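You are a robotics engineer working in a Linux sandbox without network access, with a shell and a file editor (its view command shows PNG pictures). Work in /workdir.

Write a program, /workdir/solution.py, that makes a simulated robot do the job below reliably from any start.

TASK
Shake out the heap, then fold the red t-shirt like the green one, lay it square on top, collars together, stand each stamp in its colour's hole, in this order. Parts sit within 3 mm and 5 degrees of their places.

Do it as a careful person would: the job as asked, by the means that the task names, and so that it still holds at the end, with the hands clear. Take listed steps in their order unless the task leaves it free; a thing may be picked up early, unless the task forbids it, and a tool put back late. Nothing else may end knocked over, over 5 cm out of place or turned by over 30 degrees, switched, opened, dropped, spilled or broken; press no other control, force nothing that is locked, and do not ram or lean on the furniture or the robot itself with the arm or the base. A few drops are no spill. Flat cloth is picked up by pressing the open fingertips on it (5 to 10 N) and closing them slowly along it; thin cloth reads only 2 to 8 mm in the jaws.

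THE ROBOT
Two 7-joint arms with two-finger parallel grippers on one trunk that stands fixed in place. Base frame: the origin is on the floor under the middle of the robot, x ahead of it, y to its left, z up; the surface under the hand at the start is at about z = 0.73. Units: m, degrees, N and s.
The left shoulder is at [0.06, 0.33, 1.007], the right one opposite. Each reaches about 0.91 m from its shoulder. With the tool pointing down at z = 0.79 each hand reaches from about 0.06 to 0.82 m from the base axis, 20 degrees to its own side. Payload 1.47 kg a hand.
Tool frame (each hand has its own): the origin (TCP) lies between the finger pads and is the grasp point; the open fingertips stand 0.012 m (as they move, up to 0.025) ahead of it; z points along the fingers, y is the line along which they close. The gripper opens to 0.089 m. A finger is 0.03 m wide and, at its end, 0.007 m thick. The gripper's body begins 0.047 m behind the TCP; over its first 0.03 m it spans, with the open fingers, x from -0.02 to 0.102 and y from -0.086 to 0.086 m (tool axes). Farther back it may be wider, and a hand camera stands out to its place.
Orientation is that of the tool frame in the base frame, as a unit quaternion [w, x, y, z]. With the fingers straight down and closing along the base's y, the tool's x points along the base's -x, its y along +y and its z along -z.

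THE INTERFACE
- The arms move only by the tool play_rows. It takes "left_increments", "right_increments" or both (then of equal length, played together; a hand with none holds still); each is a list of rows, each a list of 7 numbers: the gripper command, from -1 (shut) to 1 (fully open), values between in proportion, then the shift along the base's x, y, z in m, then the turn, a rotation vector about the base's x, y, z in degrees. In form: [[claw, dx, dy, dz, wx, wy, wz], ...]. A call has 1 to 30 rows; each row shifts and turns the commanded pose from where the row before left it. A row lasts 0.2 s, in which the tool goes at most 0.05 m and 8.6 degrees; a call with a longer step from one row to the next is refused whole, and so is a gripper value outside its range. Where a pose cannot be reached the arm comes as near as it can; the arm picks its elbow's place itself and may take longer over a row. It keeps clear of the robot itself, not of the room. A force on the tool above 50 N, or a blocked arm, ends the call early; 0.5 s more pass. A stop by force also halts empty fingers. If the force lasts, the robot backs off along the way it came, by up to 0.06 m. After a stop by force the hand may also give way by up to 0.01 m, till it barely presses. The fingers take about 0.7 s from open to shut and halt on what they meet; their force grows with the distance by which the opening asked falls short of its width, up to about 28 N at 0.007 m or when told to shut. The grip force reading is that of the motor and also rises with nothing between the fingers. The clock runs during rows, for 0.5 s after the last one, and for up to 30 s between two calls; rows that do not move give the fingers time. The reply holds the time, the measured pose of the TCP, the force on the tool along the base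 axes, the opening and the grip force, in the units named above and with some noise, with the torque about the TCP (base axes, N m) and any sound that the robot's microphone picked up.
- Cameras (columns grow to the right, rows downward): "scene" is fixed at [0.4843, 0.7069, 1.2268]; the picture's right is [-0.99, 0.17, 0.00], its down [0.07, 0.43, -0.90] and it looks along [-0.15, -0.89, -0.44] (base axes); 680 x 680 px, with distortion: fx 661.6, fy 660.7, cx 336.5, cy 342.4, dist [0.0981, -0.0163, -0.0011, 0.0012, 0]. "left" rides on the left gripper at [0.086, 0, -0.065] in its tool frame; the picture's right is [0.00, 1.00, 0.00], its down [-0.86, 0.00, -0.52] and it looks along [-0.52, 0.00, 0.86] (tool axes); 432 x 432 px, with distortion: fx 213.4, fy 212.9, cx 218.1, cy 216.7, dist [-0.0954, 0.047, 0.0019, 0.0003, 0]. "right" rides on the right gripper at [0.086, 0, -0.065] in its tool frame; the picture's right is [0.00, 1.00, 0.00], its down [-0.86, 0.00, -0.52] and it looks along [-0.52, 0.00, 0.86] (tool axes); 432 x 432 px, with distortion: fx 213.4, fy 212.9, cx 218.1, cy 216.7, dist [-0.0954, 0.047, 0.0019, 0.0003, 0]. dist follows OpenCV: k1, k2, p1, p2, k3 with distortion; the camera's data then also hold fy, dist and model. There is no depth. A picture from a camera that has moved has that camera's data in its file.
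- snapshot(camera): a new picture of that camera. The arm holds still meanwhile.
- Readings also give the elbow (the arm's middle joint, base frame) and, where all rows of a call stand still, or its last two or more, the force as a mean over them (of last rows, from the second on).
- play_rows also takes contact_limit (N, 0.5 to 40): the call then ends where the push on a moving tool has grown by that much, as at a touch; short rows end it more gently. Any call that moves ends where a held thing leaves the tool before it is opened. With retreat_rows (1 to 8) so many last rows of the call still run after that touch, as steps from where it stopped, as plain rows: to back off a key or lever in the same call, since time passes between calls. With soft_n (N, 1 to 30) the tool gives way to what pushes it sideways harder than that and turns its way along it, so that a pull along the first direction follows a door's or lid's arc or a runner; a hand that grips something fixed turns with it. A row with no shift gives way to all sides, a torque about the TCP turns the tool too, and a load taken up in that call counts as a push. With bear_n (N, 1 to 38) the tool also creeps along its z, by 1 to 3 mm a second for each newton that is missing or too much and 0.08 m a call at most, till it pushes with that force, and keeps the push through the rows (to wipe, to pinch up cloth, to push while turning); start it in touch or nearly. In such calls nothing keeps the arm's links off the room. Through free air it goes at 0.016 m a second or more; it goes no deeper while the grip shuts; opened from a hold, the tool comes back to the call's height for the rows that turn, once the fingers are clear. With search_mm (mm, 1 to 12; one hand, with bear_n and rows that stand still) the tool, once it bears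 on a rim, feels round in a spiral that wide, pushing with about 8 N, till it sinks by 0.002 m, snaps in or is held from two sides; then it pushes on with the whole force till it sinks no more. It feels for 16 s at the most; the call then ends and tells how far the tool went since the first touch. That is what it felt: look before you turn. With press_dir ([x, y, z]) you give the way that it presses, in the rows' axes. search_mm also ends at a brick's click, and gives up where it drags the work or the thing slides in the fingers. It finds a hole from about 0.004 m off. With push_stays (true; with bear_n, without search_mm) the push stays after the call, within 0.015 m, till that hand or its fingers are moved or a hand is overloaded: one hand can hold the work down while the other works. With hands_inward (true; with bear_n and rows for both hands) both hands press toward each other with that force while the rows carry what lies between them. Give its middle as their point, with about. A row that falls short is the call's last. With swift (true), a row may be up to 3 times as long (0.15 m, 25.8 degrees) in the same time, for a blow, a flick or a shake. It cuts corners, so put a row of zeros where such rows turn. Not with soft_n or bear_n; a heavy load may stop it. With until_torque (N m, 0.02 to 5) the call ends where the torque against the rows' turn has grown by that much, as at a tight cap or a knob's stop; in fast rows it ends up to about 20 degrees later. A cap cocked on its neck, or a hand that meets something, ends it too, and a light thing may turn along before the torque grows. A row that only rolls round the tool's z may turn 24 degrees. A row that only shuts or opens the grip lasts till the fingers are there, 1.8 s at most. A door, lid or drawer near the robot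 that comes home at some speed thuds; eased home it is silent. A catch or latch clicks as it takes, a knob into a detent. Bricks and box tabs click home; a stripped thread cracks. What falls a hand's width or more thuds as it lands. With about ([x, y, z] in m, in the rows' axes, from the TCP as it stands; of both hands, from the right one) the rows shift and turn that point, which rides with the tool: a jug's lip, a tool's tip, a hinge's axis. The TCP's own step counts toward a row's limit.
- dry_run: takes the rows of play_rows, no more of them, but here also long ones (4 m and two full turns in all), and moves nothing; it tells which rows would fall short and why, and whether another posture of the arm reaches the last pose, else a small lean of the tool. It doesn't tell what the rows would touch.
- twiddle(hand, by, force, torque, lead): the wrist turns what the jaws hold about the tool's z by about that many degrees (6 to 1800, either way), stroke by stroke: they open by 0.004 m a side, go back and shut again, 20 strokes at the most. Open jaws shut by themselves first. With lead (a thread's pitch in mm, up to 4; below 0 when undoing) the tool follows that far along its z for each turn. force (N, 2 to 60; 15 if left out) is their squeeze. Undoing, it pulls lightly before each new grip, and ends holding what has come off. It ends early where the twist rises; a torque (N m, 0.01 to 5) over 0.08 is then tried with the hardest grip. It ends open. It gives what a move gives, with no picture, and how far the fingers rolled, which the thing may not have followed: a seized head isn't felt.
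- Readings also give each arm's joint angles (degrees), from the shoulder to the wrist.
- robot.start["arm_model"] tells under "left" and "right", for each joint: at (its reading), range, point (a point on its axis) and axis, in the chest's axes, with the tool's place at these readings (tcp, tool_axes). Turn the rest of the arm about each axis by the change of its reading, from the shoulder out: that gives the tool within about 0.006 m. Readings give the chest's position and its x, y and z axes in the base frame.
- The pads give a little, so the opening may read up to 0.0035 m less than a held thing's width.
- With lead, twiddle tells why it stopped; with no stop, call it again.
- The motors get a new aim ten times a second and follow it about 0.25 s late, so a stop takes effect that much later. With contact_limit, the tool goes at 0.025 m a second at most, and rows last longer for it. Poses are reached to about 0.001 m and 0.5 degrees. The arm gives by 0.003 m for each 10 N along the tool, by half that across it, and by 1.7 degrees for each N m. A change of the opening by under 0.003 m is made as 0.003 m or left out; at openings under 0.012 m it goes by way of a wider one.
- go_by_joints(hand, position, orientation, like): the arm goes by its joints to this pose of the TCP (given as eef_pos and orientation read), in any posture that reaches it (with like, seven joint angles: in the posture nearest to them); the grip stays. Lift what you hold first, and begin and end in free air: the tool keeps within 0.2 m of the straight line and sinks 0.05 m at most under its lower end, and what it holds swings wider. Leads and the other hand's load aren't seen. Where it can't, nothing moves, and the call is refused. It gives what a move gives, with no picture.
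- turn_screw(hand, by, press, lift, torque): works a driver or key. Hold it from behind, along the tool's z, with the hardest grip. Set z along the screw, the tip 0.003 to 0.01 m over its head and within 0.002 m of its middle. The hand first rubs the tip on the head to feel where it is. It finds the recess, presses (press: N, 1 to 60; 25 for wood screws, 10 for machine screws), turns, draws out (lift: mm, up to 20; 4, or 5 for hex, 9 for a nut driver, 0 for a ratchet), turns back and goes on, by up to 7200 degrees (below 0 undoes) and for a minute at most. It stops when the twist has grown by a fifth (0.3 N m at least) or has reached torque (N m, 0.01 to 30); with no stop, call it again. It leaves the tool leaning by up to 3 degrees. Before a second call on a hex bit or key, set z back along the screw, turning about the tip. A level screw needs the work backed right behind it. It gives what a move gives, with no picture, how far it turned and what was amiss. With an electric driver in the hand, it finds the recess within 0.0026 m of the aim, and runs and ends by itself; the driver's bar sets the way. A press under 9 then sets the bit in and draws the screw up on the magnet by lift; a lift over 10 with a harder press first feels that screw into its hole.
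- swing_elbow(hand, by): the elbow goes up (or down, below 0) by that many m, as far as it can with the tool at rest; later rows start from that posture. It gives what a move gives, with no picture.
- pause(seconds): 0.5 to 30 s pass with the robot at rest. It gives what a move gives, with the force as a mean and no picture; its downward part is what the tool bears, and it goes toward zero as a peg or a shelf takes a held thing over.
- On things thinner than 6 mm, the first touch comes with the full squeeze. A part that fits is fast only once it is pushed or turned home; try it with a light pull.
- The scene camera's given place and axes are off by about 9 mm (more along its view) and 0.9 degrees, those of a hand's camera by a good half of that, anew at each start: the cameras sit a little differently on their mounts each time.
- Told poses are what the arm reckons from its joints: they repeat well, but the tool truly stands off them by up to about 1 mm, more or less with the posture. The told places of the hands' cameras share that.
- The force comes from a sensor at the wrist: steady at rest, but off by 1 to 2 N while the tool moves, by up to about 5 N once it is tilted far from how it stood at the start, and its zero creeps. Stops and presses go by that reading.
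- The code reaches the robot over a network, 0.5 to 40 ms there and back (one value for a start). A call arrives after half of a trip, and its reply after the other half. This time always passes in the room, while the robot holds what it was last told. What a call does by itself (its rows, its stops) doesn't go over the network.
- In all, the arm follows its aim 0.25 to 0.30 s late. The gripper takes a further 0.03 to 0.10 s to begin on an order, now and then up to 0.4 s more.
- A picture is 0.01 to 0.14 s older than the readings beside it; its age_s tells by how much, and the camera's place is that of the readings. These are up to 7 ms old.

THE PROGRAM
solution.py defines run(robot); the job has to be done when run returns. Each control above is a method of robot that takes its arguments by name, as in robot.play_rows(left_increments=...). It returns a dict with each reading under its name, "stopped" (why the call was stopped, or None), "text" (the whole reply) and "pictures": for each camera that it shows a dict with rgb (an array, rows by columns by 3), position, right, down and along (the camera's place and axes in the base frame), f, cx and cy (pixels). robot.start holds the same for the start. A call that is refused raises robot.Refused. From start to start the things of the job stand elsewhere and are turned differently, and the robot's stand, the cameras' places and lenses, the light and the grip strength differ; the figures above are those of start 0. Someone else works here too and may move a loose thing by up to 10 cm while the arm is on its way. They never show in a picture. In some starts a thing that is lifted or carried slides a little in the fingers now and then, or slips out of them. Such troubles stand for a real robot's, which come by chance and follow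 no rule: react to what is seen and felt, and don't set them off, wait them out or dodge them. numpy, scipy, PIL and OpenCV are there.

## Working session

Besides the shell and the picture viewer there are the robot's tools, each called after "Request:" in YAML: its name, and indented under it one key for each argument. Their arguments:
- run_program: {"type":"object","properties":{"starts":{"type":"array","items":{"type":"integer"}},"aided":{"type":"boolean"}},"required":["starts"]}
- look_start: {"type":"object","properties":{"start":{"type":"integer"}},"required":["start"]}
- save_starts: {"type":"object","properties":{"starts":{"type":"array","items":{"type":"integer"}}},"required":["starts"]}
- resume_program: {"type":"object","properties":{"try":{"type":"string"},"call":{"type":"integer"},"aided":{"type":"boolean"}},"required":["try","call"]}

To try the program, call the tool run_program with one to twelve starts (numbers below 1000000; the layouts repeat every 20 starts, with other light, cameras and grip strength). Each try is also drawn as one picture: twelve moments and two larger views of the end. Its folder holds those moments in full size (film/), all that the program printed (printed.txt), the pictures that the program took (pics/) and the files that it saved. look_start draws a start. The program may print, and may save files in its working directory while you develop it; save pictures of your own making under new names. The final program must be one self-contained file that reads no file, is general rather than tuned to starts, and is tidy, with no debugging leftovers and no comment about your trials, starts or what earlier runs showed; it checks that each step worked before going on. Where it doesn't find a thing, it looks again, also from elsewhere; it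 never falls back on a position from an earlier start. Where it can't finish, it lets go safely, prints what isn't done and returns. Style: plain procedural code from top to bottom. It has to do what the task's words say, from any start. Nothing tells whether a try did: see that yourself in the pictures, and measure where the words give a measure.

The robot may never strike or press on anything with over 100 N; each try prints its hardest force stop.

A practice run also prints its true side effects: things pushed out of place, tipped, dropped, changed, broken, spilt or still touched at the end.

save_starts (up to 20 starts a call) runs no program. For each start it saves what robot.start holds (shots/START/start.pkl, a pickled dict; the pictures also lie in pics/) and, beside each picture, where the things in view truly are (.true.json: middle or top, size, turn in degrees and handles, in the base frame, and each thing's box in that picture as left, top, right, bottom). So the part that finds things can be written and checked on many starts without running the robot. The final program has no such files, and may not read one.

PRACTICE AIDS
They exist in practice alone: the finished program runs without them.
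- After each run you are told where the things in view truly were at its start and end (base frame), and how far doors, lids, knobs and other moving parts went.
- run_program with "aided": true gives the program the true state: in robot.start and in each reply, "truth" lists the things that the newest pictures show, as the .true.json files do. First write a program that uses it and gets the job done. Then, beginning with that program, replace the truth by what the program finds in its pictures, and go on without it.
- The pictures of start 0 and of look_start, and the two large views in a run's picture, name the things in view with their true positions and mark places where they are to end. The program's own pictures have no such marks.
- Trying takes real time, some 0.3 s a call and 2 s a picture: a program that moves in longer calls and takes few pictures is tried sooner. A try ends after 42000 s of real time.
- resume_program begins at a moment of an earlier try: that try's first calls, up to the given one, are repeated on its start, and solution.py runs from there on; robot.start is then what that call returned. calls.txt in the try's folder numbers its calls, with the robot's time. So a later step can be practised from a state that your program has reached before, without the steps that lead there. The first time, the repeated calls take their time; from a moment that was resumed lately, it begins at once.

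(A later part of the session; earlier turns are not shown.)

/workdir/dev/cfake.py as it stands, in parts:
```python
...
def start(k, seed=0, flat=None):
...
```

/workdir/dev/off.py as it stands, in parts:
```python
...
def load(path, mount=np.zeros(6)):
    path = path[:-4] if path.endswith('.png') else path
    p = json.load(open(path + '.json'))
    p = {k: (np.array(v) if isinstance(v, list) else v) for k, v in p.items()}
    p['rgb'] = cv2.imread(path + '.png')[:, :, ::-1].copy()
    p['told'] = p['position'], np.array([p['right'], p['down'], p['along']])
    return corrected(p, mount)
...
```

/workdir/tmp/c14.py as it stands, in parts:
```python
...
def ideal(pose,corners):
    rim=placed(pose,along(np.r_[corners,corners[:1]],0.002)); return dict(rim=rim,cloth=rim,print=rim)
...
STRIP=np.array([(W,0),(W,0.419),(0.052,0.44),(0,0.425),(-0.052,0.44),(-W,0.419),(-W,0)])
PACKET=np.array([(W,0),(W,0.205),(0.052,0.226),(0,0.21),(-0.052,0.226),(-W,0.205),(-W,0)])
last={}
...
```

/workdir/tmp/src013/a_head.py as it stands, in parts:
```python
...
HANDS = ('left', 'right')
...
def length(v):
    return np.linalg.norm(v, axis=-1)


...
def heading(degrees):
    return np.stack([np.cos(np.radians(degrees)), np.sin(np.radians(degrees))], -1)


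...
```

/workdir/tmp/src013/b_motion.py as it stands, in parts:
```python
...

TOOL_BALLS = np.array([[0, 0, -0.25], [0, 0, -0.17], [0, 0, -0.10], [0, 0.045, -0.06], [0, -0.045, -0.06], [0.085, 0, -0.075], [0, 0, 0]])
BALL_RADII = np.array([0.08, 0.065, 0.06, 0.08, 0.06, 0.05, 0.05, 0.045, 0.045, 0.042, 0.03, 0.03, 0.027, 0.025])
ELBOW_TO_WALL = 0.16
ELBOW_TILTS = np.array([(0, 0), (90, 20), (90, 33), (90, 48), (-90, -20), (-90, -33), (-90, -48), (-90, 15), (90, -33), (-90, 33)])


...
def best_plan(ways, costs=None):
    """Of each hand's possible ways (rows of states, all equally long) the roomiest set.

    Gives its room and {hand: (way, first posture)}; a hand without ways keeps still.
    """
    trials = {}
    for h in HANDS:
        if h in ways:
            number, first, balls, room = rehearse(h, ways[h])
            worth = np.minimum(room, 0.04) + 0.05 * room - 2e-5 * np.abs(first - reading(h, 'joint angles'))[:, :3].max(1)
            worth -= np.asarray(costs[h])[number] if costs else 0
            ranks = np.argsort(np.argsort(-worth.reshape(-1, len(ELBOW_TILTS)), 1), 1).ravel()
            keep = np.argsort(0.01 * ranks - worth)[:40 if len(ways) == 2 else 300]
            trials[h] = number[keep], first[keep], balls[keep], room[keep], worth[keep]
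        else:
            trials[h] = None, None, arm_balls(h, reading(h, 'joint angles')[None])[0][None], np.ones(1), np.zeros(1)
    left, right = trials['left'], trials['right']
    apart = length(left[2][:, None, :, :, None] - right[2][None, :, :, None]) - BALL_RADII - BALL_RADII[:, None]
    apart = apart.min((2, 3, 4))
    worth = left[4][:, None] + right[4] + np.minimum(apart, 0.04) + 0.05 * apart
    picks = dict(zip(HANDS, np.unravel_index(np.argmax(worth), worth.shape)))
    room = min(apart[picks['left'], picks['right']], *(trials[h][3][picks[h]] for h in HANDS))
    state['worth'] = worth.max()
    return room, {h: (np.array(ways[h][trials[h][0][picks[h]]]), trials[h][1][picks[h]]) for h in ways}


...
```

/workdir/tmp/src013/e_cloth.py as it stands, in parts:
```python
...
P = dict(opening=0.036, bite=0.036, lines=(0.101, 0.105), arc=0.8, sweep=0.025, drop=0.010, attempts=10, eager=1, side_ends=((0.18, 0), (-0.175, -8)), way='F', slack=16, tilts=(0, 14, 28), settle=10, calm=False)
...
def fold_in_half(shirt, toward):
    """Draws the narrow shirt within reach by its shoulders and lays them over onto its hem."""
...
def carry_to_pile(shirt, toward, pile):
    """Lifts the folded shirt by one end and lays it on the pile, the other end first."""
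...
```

View /workdir/tmp/a.png

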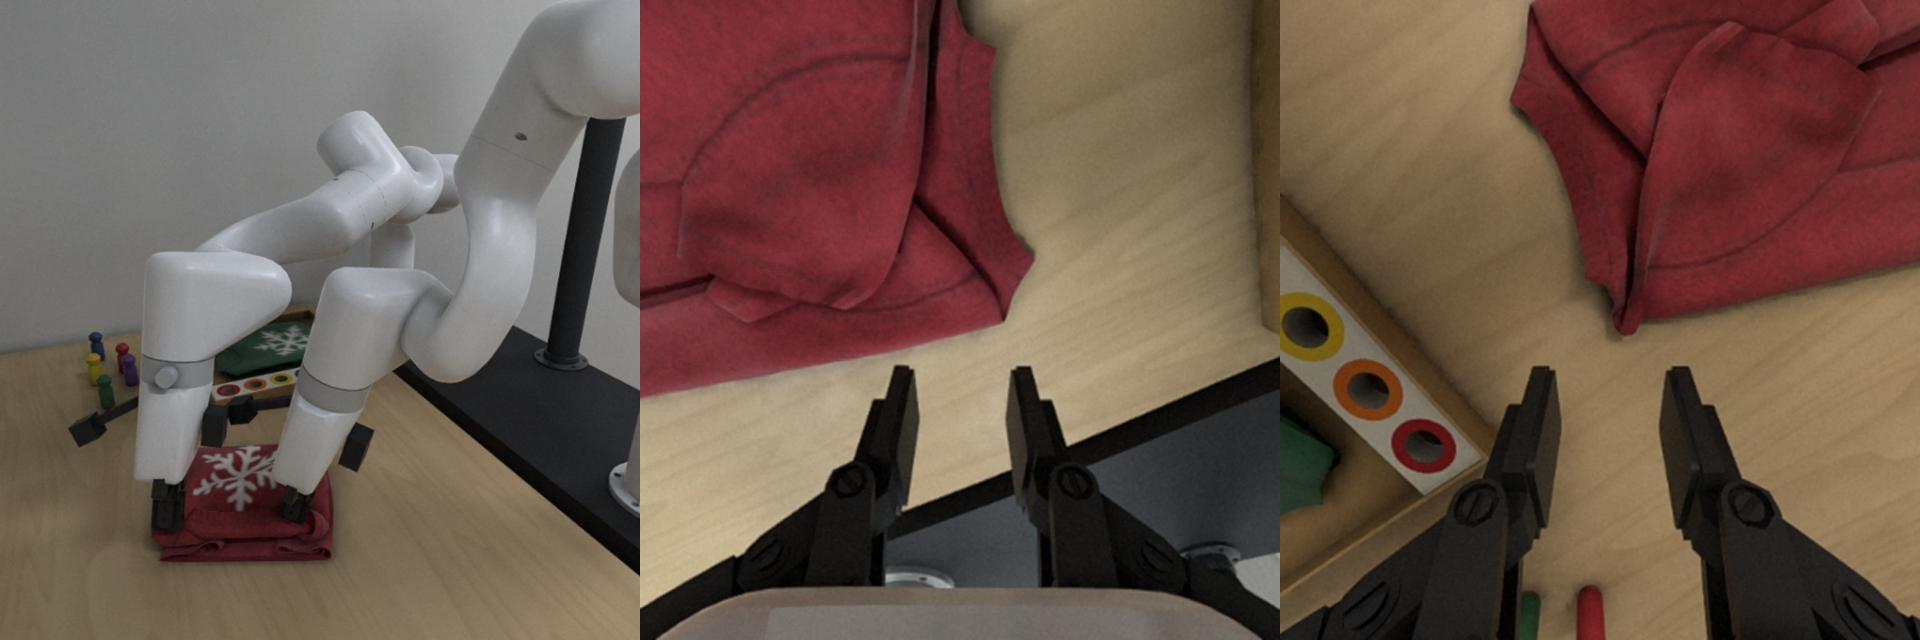

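```bash
cd /workdir; python3 - <<'EOF'
f='src/b_motion.py'; s=open(f).read()
s=s.replace("[0.085, 0, -0.075], [0, 0, 0]])","[0.088, 0, -0.078],\n                       [-0.036, 0, -0.085], [0, 0, 0]])")
s=s.replace("0.03, 0.03, 0.027, 0.025])","0.03, 0.03, 0.03, 0.028, 0.025])")
s=s.replace("    apart = apart.min((2, 3, 4))\n","    apart = apart.min((2, 3, 4)) - ARM_TO_ARM\n")
s=s.replace("ELBOW_TO_WALL = 0.16\n","ELBOW_TO_WALL = 0.16\nARM_TO_ARM = 0.015\n")
open(f,'w').write(s)
EOF
python3 - <<'EOF'
import pickle
st=pickle.load(open('/workdir/shots/0/start.pkl','rb')); print(st['arm_model']['left']['range'])
EOF
cat > tmp/c15.py <<'EOF'
import sys; sys.path.insert(0,'/workdir/tmp')
from c14 import *
cfake.start(0)
rooms=[]
off.note=lambda *a: rooms.append(round(float(a[1]),3)) if a[0]=='option' else None
P.update(eval(os.environ.get('P','{}')))
d=lambda: ' '.join('%s yaw %d lean %d J%s'%(h[0],last['plan'][h][0][3,3]%360,length(last['plan'][h][0][3,4:6]),last['plan'][h][1].round().astype(int)[[0,1,2,6]].tolist()) for h in HANDS)
for th in eval(sys.argv[1]):
  for c in ((0.47,0.225),(0.51,0.215),(0.55,0.205)):
    pose=np.r_[c-0.22*heading(th),th]; rooms.clear(); off.fold_in_half(ideal(pose,STRIP),pose[2]); print(th,c,'half',rooms,d())
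    fold=np.r_[last['goal']+0.105*heading(pose[2]),pose[2]+180]
    rooms.clear(); off.carry_to_pile(ideal(fold,PACKET),pose[2],np.array([0.367,-0.268,0])); print('        carry',rooms,d())
EOF
(OMP_NUM_THREADS=1 python3 tmp/c15.py "242,247" > tmp/o1.txt & OMP_NUM_THREADS=1 python3 tmp/c15.py "252," > tmp/o2.txt; wait); cat tmp/o1.txt tmp/o2.txt; grep -B12 "arm was blocked" runs/013_start2/log.txt | grep -v "TRUE\|stops so far\|look" | sed 's/array//g; s/  */ /g' | cut -c1-290 | head -30
```

```text
[[-175.0, 175.0], [-116.0, 118.0], [-175.0, 175.0], [-3.0, 181.0], [-175.0, 175.0], [-95.0, 178.0], [-175.0, 175.0]]
242 (0.47, 0.225) half [-0.017, -0.065] l yaw 135 lean 0 J[-10, -18, 0, -54] r yaw 315 lean 28 J[-93, -33, 74, -153]
        carry [0.009] l yaw 167 lean 28 J[-10, -18, 0, -22] r yaw 151 lean 0 J[-85, -20, 77, 20]
242 (0.51, 0.215) half [0.011, -0.065] l yaw 144 lean 28 J[-76, -31, 48, -68] r yaw 152 lean 0 J[-85, -20, 77, 20]
        carry [0.008] l yaw 160 lean 28 J[-54, -22, 35, -42] r yaw 152 lean 0 J[-85, -20, 77, 20]
242 (0.55, 0.205) half [-0.024, -0.075] l yaw 136 lean 14 J[-10, -18, 0, -54] r yaw 152 lean 0 J[-93, -33, 74, 11]
        carry [-0.014] l yaw 135 lean 14 J[-10, -18, 0, -54] r yaw 135 lean 0 J[-93, -33, 74, 27]
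247 (0.47, 0.225) half [0.014, -0.065] l yaw 141 lean 28 J[-54, -22, 35, -61] r yaw 157 lean 0 J[-85, -20, 77, 15]
        carry [0.009] l yaw 172 lean 27 J[-10, -18, 0, -17] r yaw 156 lean 0 J[-85, -20, 77, 15]
247 (0.51, 0.215) half [0.009, -0.064] l yaw 140 lean 28 J[-54, -22, 35, -61] r yaw 156 lean 0 J[-85, -20, 77, 15]
        carry [0.007] l yaw 156 lean 28 J[-54, -22, 35, -45] r yaw 156 lean 0 J[-85, -20, 77, 15]
247 (0.55, 0.205) half [-0.022, -0.068] l yaw 157 lean 14 J[-10, -18, 0, -33] r yaw 165 lean 0 J[-85, -20, 77, 7]
        carry [0.009] l yaw 172 lean 27 J[-54, -22, 35, -29] r yaw 156 lean 0 J[-85, -20, 77, 15]
252 (0.47, 0.225) half [0.004, -0.057] l yaw 161 lean 28 J[-10, -18, 0, -28] r yaw 161 lean 0 J[-85, -20, 77, 10]
        carry [0.008] l yaw 178 lean 28 J[-10, -18, 0, -12] r yaw 162 lean 0 J[-85, -20, 77, 10]
252 (0.51, 0.215) half [0.003, -0.061] l yaw 146 lean 28 J[104, 31, -132, -66] r yaw 162 lean 0 J[-85, -20, 77, 10]
        carry [0.005] l yaw 146 lean 28 J[-54, -22, 35, -56] r yaw 162 lean 0 J[-85, -20, 77, 10]
252 (0.55, 0.205) half [-0.033, -0.066] l yaw 146 lean 14 J[-10, -18, 0, -44] r yaw 162 lean 0 J[-85, -20, 77, 10]
        carry [0.007] l yaw 170 lean 28 J[-54, -22, 35, -32] r yaw 162 lean 0 J[-85, -20, 77, 10]
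#145 play_rows n=5 t=272.7 dt=1.7 real=19 | l [0.3543 0.147 0.7682] w=0.0025 F=[0.7, -0.3, -0.4] J=[0, 2, 32, 155, -3, 23, 149] | r [ 0.6408 -0.0074 0.767 ] w=0.0035 F=[-0.3, 0.1, -0.2] J=[47, 56, -29, 71, 28, 59, -170]
#146 play_rows n=15 t=276.4 dt=3.7 real=44 | l [0.6923 0.307 1.1923] w=0.0025 F=[0.0, -0.5, -1.0] J=[-8, 17, 14, 66, -5, 74, 30] | r [0.5437 0.015 1.1911] w=0.0035 F=[-0.1, 0.0, -0.3] J=[73, 22, -55, 65, 21, 86, -71]
#147 play_rows n=3 t=278.0 dt=1.6 real=18 | l [0.6971 0.3169 1.1918] w=0.0025 F=[-1.1, -2.4, -0.8] J=[-9, 19, 14, 64, -5, 75, 29] | r [0.5392 0.0058 1.1902] w=0.0035 F=[0.8, 2.3, -0.5] J=[78, 20, -58, 68, 21, 85, -72]
 > stopped in row 3 (right hand): the force on the tool changed by as much as was asked; the commanded pose now lies on the row's line, as far along as the tool got
 * stretched 0.3489
#148 play_rows n=16 t=281.8 dt=3.8 real=39 | l [0.4302 0.4619 0.764 ] w=0.0025 F=[-0.9, -2.4, -0.3] J=[-24, 10, 4, 145, -1, 25, 6] | r [0.2702 0.1548 0.7654] w=0.0035 F=[1.0, 1.2, 0.2] J=[104, 36, -40, 113, 33, 42, -51]
 * PEEK held
#149 SNAP scene
#150 play_rows n=4 t=284.3 dt=2.5 real=21 | l [0.4085 0.4745 0.764 ] w=0.0275 F=[0.1, -0.2, -0.3] J=[-26, 7, 4, 148, 0, 24, 3] | r [0.2477 0.167 0.7651] w=0.0285 F=[-0.3, -0.2, -0.2] J=[106, 36, -39, 113, 33, 42, -48]
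#151 play_rows n=15 t=287.0 dt=2.7 real=6 | l [0.4268 0.433 0.9963] w=0.0705 F=[0.3, -0.3, 0.7] J=[-26, -19, 9, 131, 3, 67, 7] | r [ 0.3983 -0.0753 1.0037] w=0.07 F=[-0.5, 0.1, -0.4] J=[104, -22, -59, 121, -20, 72, -43]
 > the right forearm leant on something, up to 17 N
 > stopped in row 11 (right hand): the arm was blocked (forearm on something outside); the commanded pose is now the measured one
--
 > the right forearm leant on something, up to 16 N
 * SEEN shirt
 * SHIRT 5 side area 0.1402 print 0 [ 0.5504 0.4153 -112.0189] misfit 0.010835519 hems [1, -1] collar True sleeves 0.2141 0.2487
 * option -0.0075 0.0794 {'left': (([ 0.4146, 0.4647, 0.756 , -154.3516, -0. , -0. , 0.036 ]), ([-10., -17., -0., 113., -0., 85., 15.])), 'right': (([ 0.2554, 0.1702, 0.756 , -73.0054, 0. , -0. , 0.036 ]), ([ 7., -2., -0., 94., 0., 88., -100.]))}
#156 go_by_joints n=0 t=297.8 dt=4.8 real=3 | l [0.4401 0.3996 1.101 ] w=0.0887 F=[0.2, -0.1, -0.3] J=[-11, -17, 0, 113, 0, 85, 15]
 > the right forearm leant on something, up to 15 N
#157 go_by_joints n=0 t=299.6 dt=1.8 real=1 | r [ 0.4034 -0.0807 1.0122] w=0.07 F=[-0.3, 0.0, -0.2] J=[97, -19, -54, 120, -17, 72, -46]
 > the right forearm leant on something, up to 44 N
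 > stopped (right hand): the arm was blocked (forearm on something outside); the commanded pose is now the measured one
#158 play_rows n=3 t=301.9 dt=2.3 real=1 | l [0.4403 0.4001 1.0995] w=0.0395 F=[0.0, -0.2, -0.2] J=[-11, -17, 0, 113, 0, 85, 15] | r [ 0.4024 -0.0798 1.0121] w=0.04 F=[-0.3, -0.1, -0.1] J=[97, -19, -54, 120, -17, 72, -46]
#159 play_rows n=7 t=303.0 dt=1.1 real=1 | l [0.4405 0.4001 1.0993] w=0.0568 F=[-0.1, -0.1, -0.5] J=[-11, -17, 0, 113, 0, 85, 15] | r [ 0.4122 -0.0934 1.0205] w=0.056 F=[-0.2, 0.0, -0.1] J=[96, -20, -54, 119, -17, 73, -48]
 > the right forearm leant on something, up to 24 N
 > stopped in row 3 (right hand): the arm was blocked (forearm on something outside); the commanded pose is now the measured one
--
 > the right forearm leant on something, up to 14 N
 * SEEN shirt
 * SHIRT 6 side failed area 0.1402 print 0 [ 0.5509 0.4159 -112.058 ] misfit 0.0106072705 hems [1, -1] collar True sleeves 0.2141 0.2487
```

```bash
cd /workdir && ls -la . src dev tmp | head -150 && wc -l src/*.py dev/*.py
```

```text
.:
total 112
drwxr-xr-x 10 agent agent  4096 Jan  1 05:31 .
drwxr-xr-x 22 root  root   4096 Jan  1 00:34 ..
drwxr-xr-x  2 agent agent  4096 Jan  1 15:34 __pycache__
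drwxr-xr-x  2 agent agent  4096 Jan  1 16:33 dev
drwxr-xr-x  2 agent agent  4096 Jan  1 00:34 pics
drwxr-xr-x 92 agent agent  4096 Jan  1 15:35 runs
drwxr-xr-x 22 agent agent  4096 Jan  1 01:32 shots
-rw-r--r--  1 agent agent 68530 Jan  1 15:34 solution.py
drwxr-xr-x  2 agent agent  4096 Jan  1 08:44 src
drwxr-xr-x  3 agent agent  4096 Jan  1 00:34 start0
drwxr-xr-x  4 agent agent  4096 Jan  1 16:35 tmp

dev:
total 108
drwxr-xr-x  2 agent agent 4096 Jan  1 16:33 .
drwxr-xr-x 10 agent agent 4096 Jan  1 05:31 ..
-rw-r--r--  1 agent agent 6470 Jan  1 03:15 base.py
-rwxr-xr-x  1 agent agent  143 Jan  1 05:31 build.sh
-rw-r--r--  1 agent agent 7946 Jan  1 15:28 cfake.py
-rw-r--r--  1 agent agent 1789 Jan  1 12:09 crep.py
-rw-r--r--  1 agent agent  723 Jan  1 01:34 e1.py
-rw-r--r--  1 agent agent 2378 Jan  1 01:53 e2.py
-rw-r--r--  1 agent agent 6652 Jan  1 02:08 e3.py
-rw-r--r--  1 agent agent 1438 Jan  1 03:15 e4.py
-rw-r--r--  1 agent agent  748 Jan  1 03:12 events.py
-rw-r--r--  1 agent agent 1830 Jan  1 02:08 fake.py
-rw-r--r--  1 agent agent 1231 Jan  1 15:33 film.py
-rw-r--r--  1 agent agent 1257 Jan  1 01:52 ids.py
-rw-r--r--  1 agent agent 3725 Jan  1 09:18 kfake.py
-rw-r--r--  1 agent agent 1146 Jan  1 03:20 kin.py
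-rw-r--r--  1 agent agent  434 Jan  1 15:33 m_full.py
-rw-r--r--  1 agent agent  767 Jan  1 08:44 m_stamps.py
-rw-r--r--  1 agent agent 2009 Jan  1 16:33 off.py
-rw-r--r--  1 agent agent 1031 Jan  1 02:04 sheet.py
-rw-r--r--  1 agent agent 1844 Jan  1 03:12 show.py
-rw-r--r--  1 agent agent  811 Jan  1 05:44 srep.py
-rw-r--r--  1 agent agent 1738 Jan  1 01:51 vis.py
-rw-r--r--  1 agent agent 2265 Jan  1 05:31 wrap.py

src:
total 84
drwxr-xr-x  2 agent agent  4096 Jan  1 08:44 .
drwxr-xr-x 10 agent agent  4096 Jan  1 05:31 ..
-rw-r--r--  1 agent agent  1560 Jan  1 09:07 a_head.py
-rw-r--r--  1 agent agent 11238 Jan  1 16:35 b_motion.py
-rw-r--r--  1 agent agent  9911 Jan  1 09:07 c_see.py
-rw-r--r--  1 agent agent  7549 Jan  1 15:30 d_shirt.py
-rw-r--r--  1 agent agent 19614 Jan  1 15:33 e_cloth.py
-rw-r--r--  1 agent agent 12564 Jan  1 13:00 f_stamps.py
-rw-r--r--  1 agent agent   989 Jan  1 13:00 g_main.py

tmp:
total 388584
drwxr-xr-x  4 agent agent      4096 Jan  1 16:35 .
drwxr-xr-x 10 agent agent      4096 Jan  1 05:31 ..
-rw-r--r--  1 agent agent   1444861 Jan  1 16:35 a.png
-rw-r--r--  1 agent agent       677 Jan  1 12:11 c1.py
-rw-r--r--  1 agent agent      1603 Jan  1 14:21 c10.py
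-rw-r--r--  1 agent agent       962 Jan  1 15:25 c11.py
-rw-r--r--  1 agent agent       949 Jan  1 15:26 c12.py
-rw-r--r--  1 agent agent       770 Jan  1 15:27 c13.py
-rw-r--r--  1 agent agent      1613 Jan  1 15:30 c14.py
-rw-r--r--  1 agent agent       799 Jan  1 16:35 c15.py
-rw-r--r--  1 agent agent       810 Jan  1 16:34 c16.py
-rw-r--r--  1 agent agent      1105 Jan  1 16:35 c17.py
-rw-r--r--  1 agent agent       633 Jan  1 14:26 c2.py
-rw-r--r--  1 agent agent       816 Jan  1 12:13 c3.py
-rw-r--r--  1 agent agent       783 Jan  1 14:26 c4.py
-rw-r--r--  1 agent agent       399 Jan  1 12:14 c5.py
-rw-r--r--  1 agent agent       472 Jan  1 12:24 c6.py
-rw-r--r--  1 agent agent       947 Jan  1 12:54 c7.py
-rw-r--r--  1 agent agent      1840 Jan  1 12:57 c8.py
-rw-r--r--  1 agent agent       982 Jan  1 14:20 c9.py
-rw-r--r--  1 agent agent    178704 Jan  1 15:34 f1.png
-rw-r--r--  1 agent agent     78417 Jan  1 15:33 f2.png
-rw-r--r--  1 agent agent    223082 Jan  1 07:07 f3.png
-rw-r--r--  1 agent agent    248859 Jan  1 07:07 f4.png
-rw-r--r--  1 agent agent    215315 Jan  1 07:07 f5.png
-rw-r--r--  1 agent agent     17446 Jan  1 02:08 log.txt
-rw-r--r--  1 agent agent   4011618 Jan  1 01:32 m_left.png
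-rw-r--r--  1 agent agent   3962892 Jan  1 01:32 m_right.png
-rw-r--r--  1 agent agent   3918418 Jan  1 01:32 m_scene.png
-rw-r--r--  1 agent agent      1434 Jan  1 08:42 ms.py
-rw-r--r--  1 agent agent      1611 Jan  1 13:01 o1
-rw-r--r--  1 agent agent      1277 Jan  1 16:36 o1.txt
-rw-r--r--  1 agent agent      1571 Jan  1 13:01 o2
-rw-r--r--  1 agent agent       638 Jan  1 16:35 o2.txt
-rw-r--r--  1 agent agent  93964513 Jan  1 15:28 old012.pkl
-rw-r--r--  1 agent agent       333 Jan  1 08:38 s1.py
-rw-r--r--  1 agent agent      1465 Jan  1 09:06 s10.py
-rw-r--r--  1 agent agent       733 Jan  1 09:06 s11.py
-rw-r--r--  1 agent agent      1570 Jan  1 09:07 s12.py
-rw-r--r--  1 agent agent      1314 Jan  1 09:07 s13.py
-rw-r--r--  1 agent agent      1777 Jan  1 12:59 s14.py
-rw-r--r--  1 agent agent       956 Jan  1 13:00 s15.py
-rw-r--r--  1 agent agent      1346 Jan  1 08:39 s2.py
-rw-r--r--  1 agent agent       777 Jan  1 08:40 s3.py
-rw-r--r--  1 agent agent       680 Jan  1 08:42 s4.py
-rw-r--r--  1 agent agent       947 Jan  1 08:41 s5.py
-rw-r--r--  1 agent agent       954 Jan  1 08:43 s6.py
-rw-r--r--  1 agent agent       973 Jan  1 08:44 s7.py
-rw-r--r--  1 agent agent       566 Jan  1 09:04 s8.py
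-rw-r--r--  1 agent agent      1570 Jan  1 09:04 s9.py
drwxr-xr-x  2 agent agent      4096 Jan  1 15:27 src012
drwxr-xr-x  2 agent agent      4096 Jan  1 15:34 src013
-rw-r--r--  1 agent agent  86070780 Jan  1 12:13 states011.pkl
-rw-r--r--  1 agent agent  93870392 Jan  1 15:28 states012.pkl
-rw-r--r--  1 agent agent 109464909 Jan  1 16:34 states013.pkl
-rw-r--r--  1 agent agent      1436 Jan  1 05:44 t1.py
-rw-r--r--  1 agent agent      1238 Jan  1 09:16 t2.py
-rw-r--r--  1 agent agent       395 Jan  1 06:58 t3.py
-rw-r--r--  1 agent agent      1468 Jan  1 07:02 t4.py
-rw-r--r--  1 agent agent       876 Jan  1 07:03 t5.py
-rw-r--r--  1 agent agent       758 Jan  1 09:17 t6.py
-rw-r--r--  1 agent agent      1015 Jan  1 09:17 t7.py
-rw-r--r--  1 agent agent      1424 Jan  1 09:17 t8.py
-rw-r--r--  1 agent agent       528 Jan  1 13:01 t9.py
    55 src/a_head.py
   223 src/b_motion.py
   207 src/c_see.py
   145 src/d_shirt.py
   393 src/e_cloth.py
   231 src/f_stamps.py
    22 src/g_main.py
   151 dev/base.py
   118 dev/cfake.py
    30 dev/crep.py
    19 dev/e1.py
    43 dev/e2.py
   126 dev/e3.py
    26 dev/e4.py
    10 dev/events.py
    26 dev/fake.py
    38 dev/film.py
     4 dev/ids.py
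    61 dev/kfake.py
    26 dev/kin.py
    13 dev/m_full.py
    18 dev/m_stamps.py
    40 dev/off.py
    20 dev/sheet.py
    34 dev/show.py
    13 dev/srep.py
    32 dev/vis.py
    47 dev/wrap.py
  2171 total
```

```bash
cd /workdir && cat src/a_head.py src/b_motion.py
```

```text
"""Shake out a t-shirt, fold it, lay it on the folded one and stand the stamps in their holes.

A hand's state is (x, y, z, yaw, lean x, lean y, opening): the hand's camera looks toward
`yaw`, the fingers close across that direction and point `lean` degrees off straight down.
"""
import time

import cv2
import numpy as np
from scipy.ndimage import map_coordinates
from scipy.optimize import least_squares, linear_sum_assignment
from scipy.spatial.transform import Rotation

HANDS = ('left', 'right')
DOWN = np.diag([-1.0, 1.0, -1.0])
TABLE = 0.73
WIDE = 0.0888
HOME = {'left': (0.44, 0.40, 1.10), 'right': (0.52, -0.27, 1.12)}
CAMERA = np.array([0.086, 0, -0.065])

STRIP_Z = TABLE + 0.024
RING_RADIUS = 0.020
RING_PITCH = 0.0462
STAMP_RADIUS = 0.011
STAMP_HEIGHT = 0.056

# Shares of red, green and blue under white light: the six colours, the tray's card and the table.
COLOURS = ('red', 'orange', 'yellow', 'green', 'blue', 'purple')
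TINTS = np.array([(0.572, 0.209, 0.219), (0.551, 0.302, 0.147), (0.475, 0.401, 0.124), (0.270, 0.417, 0.313),
                  (0.261, 0.303, 0.436), (0.333, 0.233, 0.434), (0.447, 0.345, 0.208)])
WOOD = np.array([0.383, 0.338, 0.279])

state = {}


def unit(v):
    return np.asarray(v, float) / max(np.linalg.norm(v), 1e-9)


def length(v):
    return np.linalg.norm(v, axis=-1)


def angle(v):
    return float(np.degrees(np.arctan2(v[1], v[0])))


def heading(degrees):
    return np.stack([np.cos(np.radians(degrees)), np.sin(np.radians(degrees))], -1)


def wrap(degrees):
    return (degrees + 180) % 360 - 180


# ---------------------------------------------------------------- moving

def at(xy=None, z=None, yaw=None, lean=None, width=None):
    """A hand's state; what is left out stays as it was."""
    s = np.full(7, np.nan)
    for place, value in ((slice(0, 2), xy), (2, z), (3, yaw), (slice(4, 6), lean), (6, width)):
        if value is not None:
            s[place] = value
    return s


def filled(first, *changes):
    """The states that follow from a first one by a series of changes."""
    states = [first]
    for change in changes:
        states.append(np.where(np.isnan(change), states[-1], change))
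    return np.array(states)


def frame(s):
    lean = Rotation.from_rotvec(s[..., [5, 4, 4]] * [1, -1, 0], degrees=True)
    return (lean * Rotation.from_rotvec(s[..., 3:4] * [0, 0, 1], degrees=True)).as_matrix() @ DOWN


def reading(hand, name):
    return np.array(state['reply'][hand + '_' + name], float)


def tool_axes(hand):
    return Rotation.from_quat(np.roll(reading(hand, 'orientation'), -1)).as_matrix()


def measured(hand, near):
    """The state that the hand reads, with the opening and the nearest yaw of `near`."""
    axes = tool_axes(hand)
    lean = unit(axes[:2, 2]) * np.degrees(np.arccos(np.clip(-axes[2, 2], -1, 1)))
    level = Rotation.from_rotvec([-lean[1], lean[0], 0], degrees=True).apply(axes[:, 0])
    return np.array([*reading(hand, 'eef_pos'), near[3] + wrap(angle(-level) - near[3]), *lean, near[6]])


def call(name, **arguments):
    state['reply'] = getattr(state['robot'], name)(**arguments)
    return state['reply']


def go(*legs, **options):
    """Moves along straight legs, each {hand: state}; tells whether the end was reached.

    A leg may also give its least number of `rows`, or the longest `step` of a row.
    """
    hands = [h for h in HANDS if any(h in leg for leg in legs)]
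    track = {h: [state['aim'][h]] for h in hands}
    for leg in legs:
        ends = {h: filled(track[h][-1], leg.get(h, at())) for h in hands}
        step = leg.get('step', 0.048)
        need = max(max(length((b - a)[:3]) / step, length((b - a)[3:6]) / (160 * max(step, 0.048))) for a, b in ends.values())
        rows = max(leg.get('rows', 1), int(np.ceil(need)))
        for h, (a, b) in ends.items():
            track[h] += list(np.linspace(a, b, rows + 1)[1:])
    for first in range(0, len(track[hands[0]]) - 1, 30):
        part = {h: np.array(track[h][first:first + 31]) for h in hands}
        rows = {}
        for h, s in part.items():
            turns = Rotation.from_matrix(frame(s[1:]) @ frame(s[:-1]).transpose(0, 2, 1)).as_rotvec(degrees=True)
            rows[h + '_increments'] = np.c_[np.clip(2 * s[1:, 6] / WIDE - 1, -1, 1), np.diff(s[:, :3], axis=0), turns].tolist()
        reply = call('play_rows', **rows, **options)
        short = bool(reply['stopped']) or 'out of reach' in reply['text']
        for h, s in part.items():
            nearest = s[np.argmin(length(s[:, :3] - reading(h, 'eef_pos')))]
            state['aim'][h] = measured(h, nearest) if short else s[-1]
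        if short:
            return False
    return True


def shoulder(hand):
    return np.array(state['model'][hand]['point'][0]) + state['chest']


def reach_lean(hand, xy, z):
    """The least lean, away from the shoulder or toward it, at which the arm reaches a place with ease."""
    away = np.asarray(xy) - shoulder(hand)[:2]
    leans = np.arange(-30.0, 65.0)
    cos, sin = heading(leans).T
    out = length(away) - 0.076 * cos - 0.247 * sin
    wrist = np.hypot(out, z - shoulder(hand)[2] + 0.247 * cos - 0.076 * sin)
    return unit(away) * leans[np.argmin(np.maximum(wrist - 0.61, 0) + np.maximum(0.16 - out, 0) + 1e-5 * np.abs(leans))]


# ---------------------------------------------------------------- choosing postures

TOOL_BALLS = np.array([[0, 0, -0.25], [0, 0, -0.17], [0, 0, -0.10], [0, 0.045, -0.06], [0, -0.045, -0.06], [0.088, 0, -0.078],
                       [-0.036, 0, -0.085], [0, 0, 0]])
BALL_RADII = np.array([0.08, 0.065, 0.06, 0.08, 0.06, 0.05, 0.05, 0.045, 0.045, 0.042, 0.03, 0.03, 0.03, 0.028, 0.025])
ELBOW_TO_WALL = 0.16
ARM_TO_ARM = 0.015
ELBOW_TILTS = np.array([(0, 0), (90, 20), (90, 33), (90, 48), (-90, -20), (-90, -33), (-90, -48), (-90, 15), (90, -33), (-90, 33)])


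def arm_pose(hand, joints):
    """For many sets of joint angles: the TCP, the tool's axes and each joint's point and axis."""
    model = state['model'][hand]
    axes, origin = np.tile(np.eye(3), (len(joints), 1, 1)), np.tile(state['chest'], (len(joints), 1))
    points, directions = [], []
    for point, axis, change in zip(np.array(model['point']), np.array(model['axis']), (joints - model['at']).T):
        points.append(axes @ point + origin)
        directions.append(axes @ axis)
        axes = axes @ Rotation.from_rotvec(np.outer(change, axis), degrees=True).as_matrix()
        origin = points[-1] - axes @ point
    return axes @ model['tcp'] + origin, axes @ np.array(model['tool_axes']).T, np.stack(points, 1), np.stack(directions, 1)


def step_toward(hand, joints, states):
    """One least-norm step of the joints toward the states, as the robot's own solver takes it."""
    tcp, axes, points, directions = arm_pose(hand, joints)
    jacobian = np.concatenate([np.cross(directions, tcp[:, None] - points), directions], 2)
    error = np.c_[states[:, :3] - tcp, Rotation.from_matrix(frame(states) @ axes.transpose(0, 2, 1)).as_rotvec()]
    push = np.linalg.solve(jacobian.transpose(0, 2, 1) @ jacobian + 1e-4 * np.eye(6), error[..., None])
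    return joints + np.clip(np.degrees(jacobian @ push)[..., 0], -30, 30)


def arm_balls(hand, joints):
    """Balls that cover the arm, and the room (m) left to the wall, the robot's own parts and the arm's limits."""
    tcp, axes, points, directions = arm_pose(hand, joints)
    top, elbow, wrist = points[:, 1], points[:, 3], points[:, 5]
    links = np.stack([(top + elbow) / 2, elbow, elbow - 0.06 * directions[:, 3], (2 * elbow + wrist) / 3, (elbow + 2 * wrist) / 3,
                      wrist - 0.045 * directions[:, 5], wrist + 0.045 * directions[:, 5]], 1)
    balls = np.concatenate([links, tcp[:, None] + TOOL_BALLS @ axes.transpose(0, 2, 1)], 1)
    low, high = np.array(state['model'][hand]['range']).T
    return balls, np.min([(balls[..., 1] - BALL_RADII).min(1) - state['wall'],
                          0.5 * (elbow[:, 1] - state['wall'] - ELBOW_TO_WALL),
                          (length(balls[..., :2]) - BALL_RADII).min(1),
                          (length(balls[:, 9:, :2] - shoulder(hand)[:2]) - BALL_RADII[9:]).min(1) - 0.06,
                          0.002 * np.minimum(joints - low, high - joints).min(1),
                          0.655 - length(wrist - top)], 0)


def way_home(hand, s):
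    """The changes that lift a hand clear of the table and bring it home."""
    return at(z=max(s[2], TABLE + 0.13)), at(HOME[hand][:2], HOME[hand][2], lean=(0, 0), width=WIDE)


def rehearse(hand, ways):
    """Follows each way and the way home with the arm's model, from several postures at its first state.

    Gives for each trial: the way's number, the first posture, the balls along it and the least room.
    """
    number = np.repeat(np.arange(len(ways)), len(ELBOW_TILTS))
    states = np.array([np.r_[way, filled(way[-1], *way_home(hand, way[-1]))[1:]] for way in ways])[number]
    side = 1 if hand == 'right' else -1
    bearing = angle(states[0, 0, :2] - shoulder(hand)[:2])
    swivel, tilt = np.tile(ELBOW_TILTS, (len(ways), 1)).T
    joints = np.tile([0.0, 0, 0, 105, 0, 85, 0], (len(states), 1))
    joints[:, 0], joints[:, 1], joints[:, 2] = side * bearing + swivel, tilt, -swivel
    joints[:, 6] = side * wrap(bearing + 180 - states[:, 0, 3])
    for rounds in range(16):
        joints[:, 1] = np.where((tilt != 0) & (rounds < 12), tilt, joints[:, 1])
        joints = step_toward(hand, joints, states[:, 0])
    first, now = joints, reading(hand, 'joint angles')
    room = np.min([arm_balls(hand, now + (first - now) * share)[1] + 0.03 * (1 - share) for share in (0.25, 0.5, 0.75, 1.0)], 0)
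    track = []
    for a, b in zip(states.transpose(1, 0, 2), states.transpose(1, 0, 2)[1:]):
        steps = int(max(length((b - a)[:, :3]).max() / 0.1, length((b - a)[:, 3:6]).max() / 24)) + 1
        for quarter in np.array_split(np.linspace(a, b, 4 * steps + 1)[1:], 4):
            for between in quarter:
                before, joints = joints, step_toward(hand, joints, between)
                balls, free = arm_balls(hand, joints)
                singular = np.hypot(np.sin(np.radians(joints[:, 1])), np.cos(np.radians(joints[:, 2])))
                room = np.min([room, free, 0.005 * (20 - np.abs(joints - before).max(1)), 0.15 * (singular - 0.25)], 0)
            track.append(balls)
    return number, first, np.stack(track, 1), room


def best_plan(ways, costs=None):
    """Of each hand's possible ways (rows of states, all equally long) the roomiest set.

    Gives its room and {hand: (way, first posture)}; a hand without ways keeps still.
    """
    trials = {}
    for h in HANDS:
        if h in ways:
            number, first, balls, room = rehearse(h, ways[h])
            worth = np.minimum(room, 0.04) + 0.05 * room - 2e-5 * np.abs(first - reading(h, 'joint angles'))[:, :3].max(1)
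            worth -= np.asarray(costs[h])[number] if costs else 0
            ranks = np.argsort(np.argsort(-worth.reshape(-1, len(ELBOW_TILTS)), 1), 1).ravel()
            keep = np.argsort(0.01 * ranks - worth)[:40 if len(ways) == 2 else 300]
            trials[h] = number[keep], first[keep], balls[keep], room[keep], worth[keep]
        else:
            trials[h] = None, None, arm_balls(h, reading(h, 'joint angles')[None])[0][None], np.ones(1), np.zeros(1)
    left, right = trials['left'], trials['right']
    apart = length(left[2][:, None, :, :, None] - right[2][None, :, :, None]) - BALL_RADII - BALL_RADII[:, None]
    apart = apart.min((2, 3, 4)) - ARM_TO_ARM
    worth = left[4][:, None] + right[4] + np.minimum(apart, 0.04) + 0.05 * apart
    picks = dict(zip(HANDS, np.unravel_index(np.argmax(worth), worth.shape)))
    room = min(apart[picks['left'], picks['right']], *(trials[h][3][picks[h]] for h in HANDS))
    state['worth'] = worth.max()
    return room, {h: (np.array(ways[h][trials[h][0][picks[h]]]), trials[h][1][picks[h]]) for h in ways}


def from_home(hand, *changes):
    """A way that begins at the hand's home, already turned to its first yaw."""
    return filled(at(HOME[hand][:2], HOME[hand][2], changes[0][3], (0, 0), state['aim'][hand][6]), *changes)


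def take_posture(hand, s, joints):
    try:
        reply = call('go_by_joints', hand=hand, position=s[:3].tolist(), like=joints.tolist(),
                     orientation=np.roll(Rotation.from_matrix(frame(s)).as_quat(), 1).tolist())
    except state['robot'].Refused:
        return False
    s = np.r_[s[:6], state['aim'][hand][6]]
    state['aim'][hand] = measured(hand, s) if reply['stopped'] else s
    return not reply['stopped']


def begin_plan(plan):
    return all(take_posture(h, way[0], joints) for h, (way, joints) in plan.items())


def go_home(*hands):
    go(*[dict(zip(hands, changes)) for changes in zip(*[way_home(h, state['aim'][h]) for h in hands])])
```

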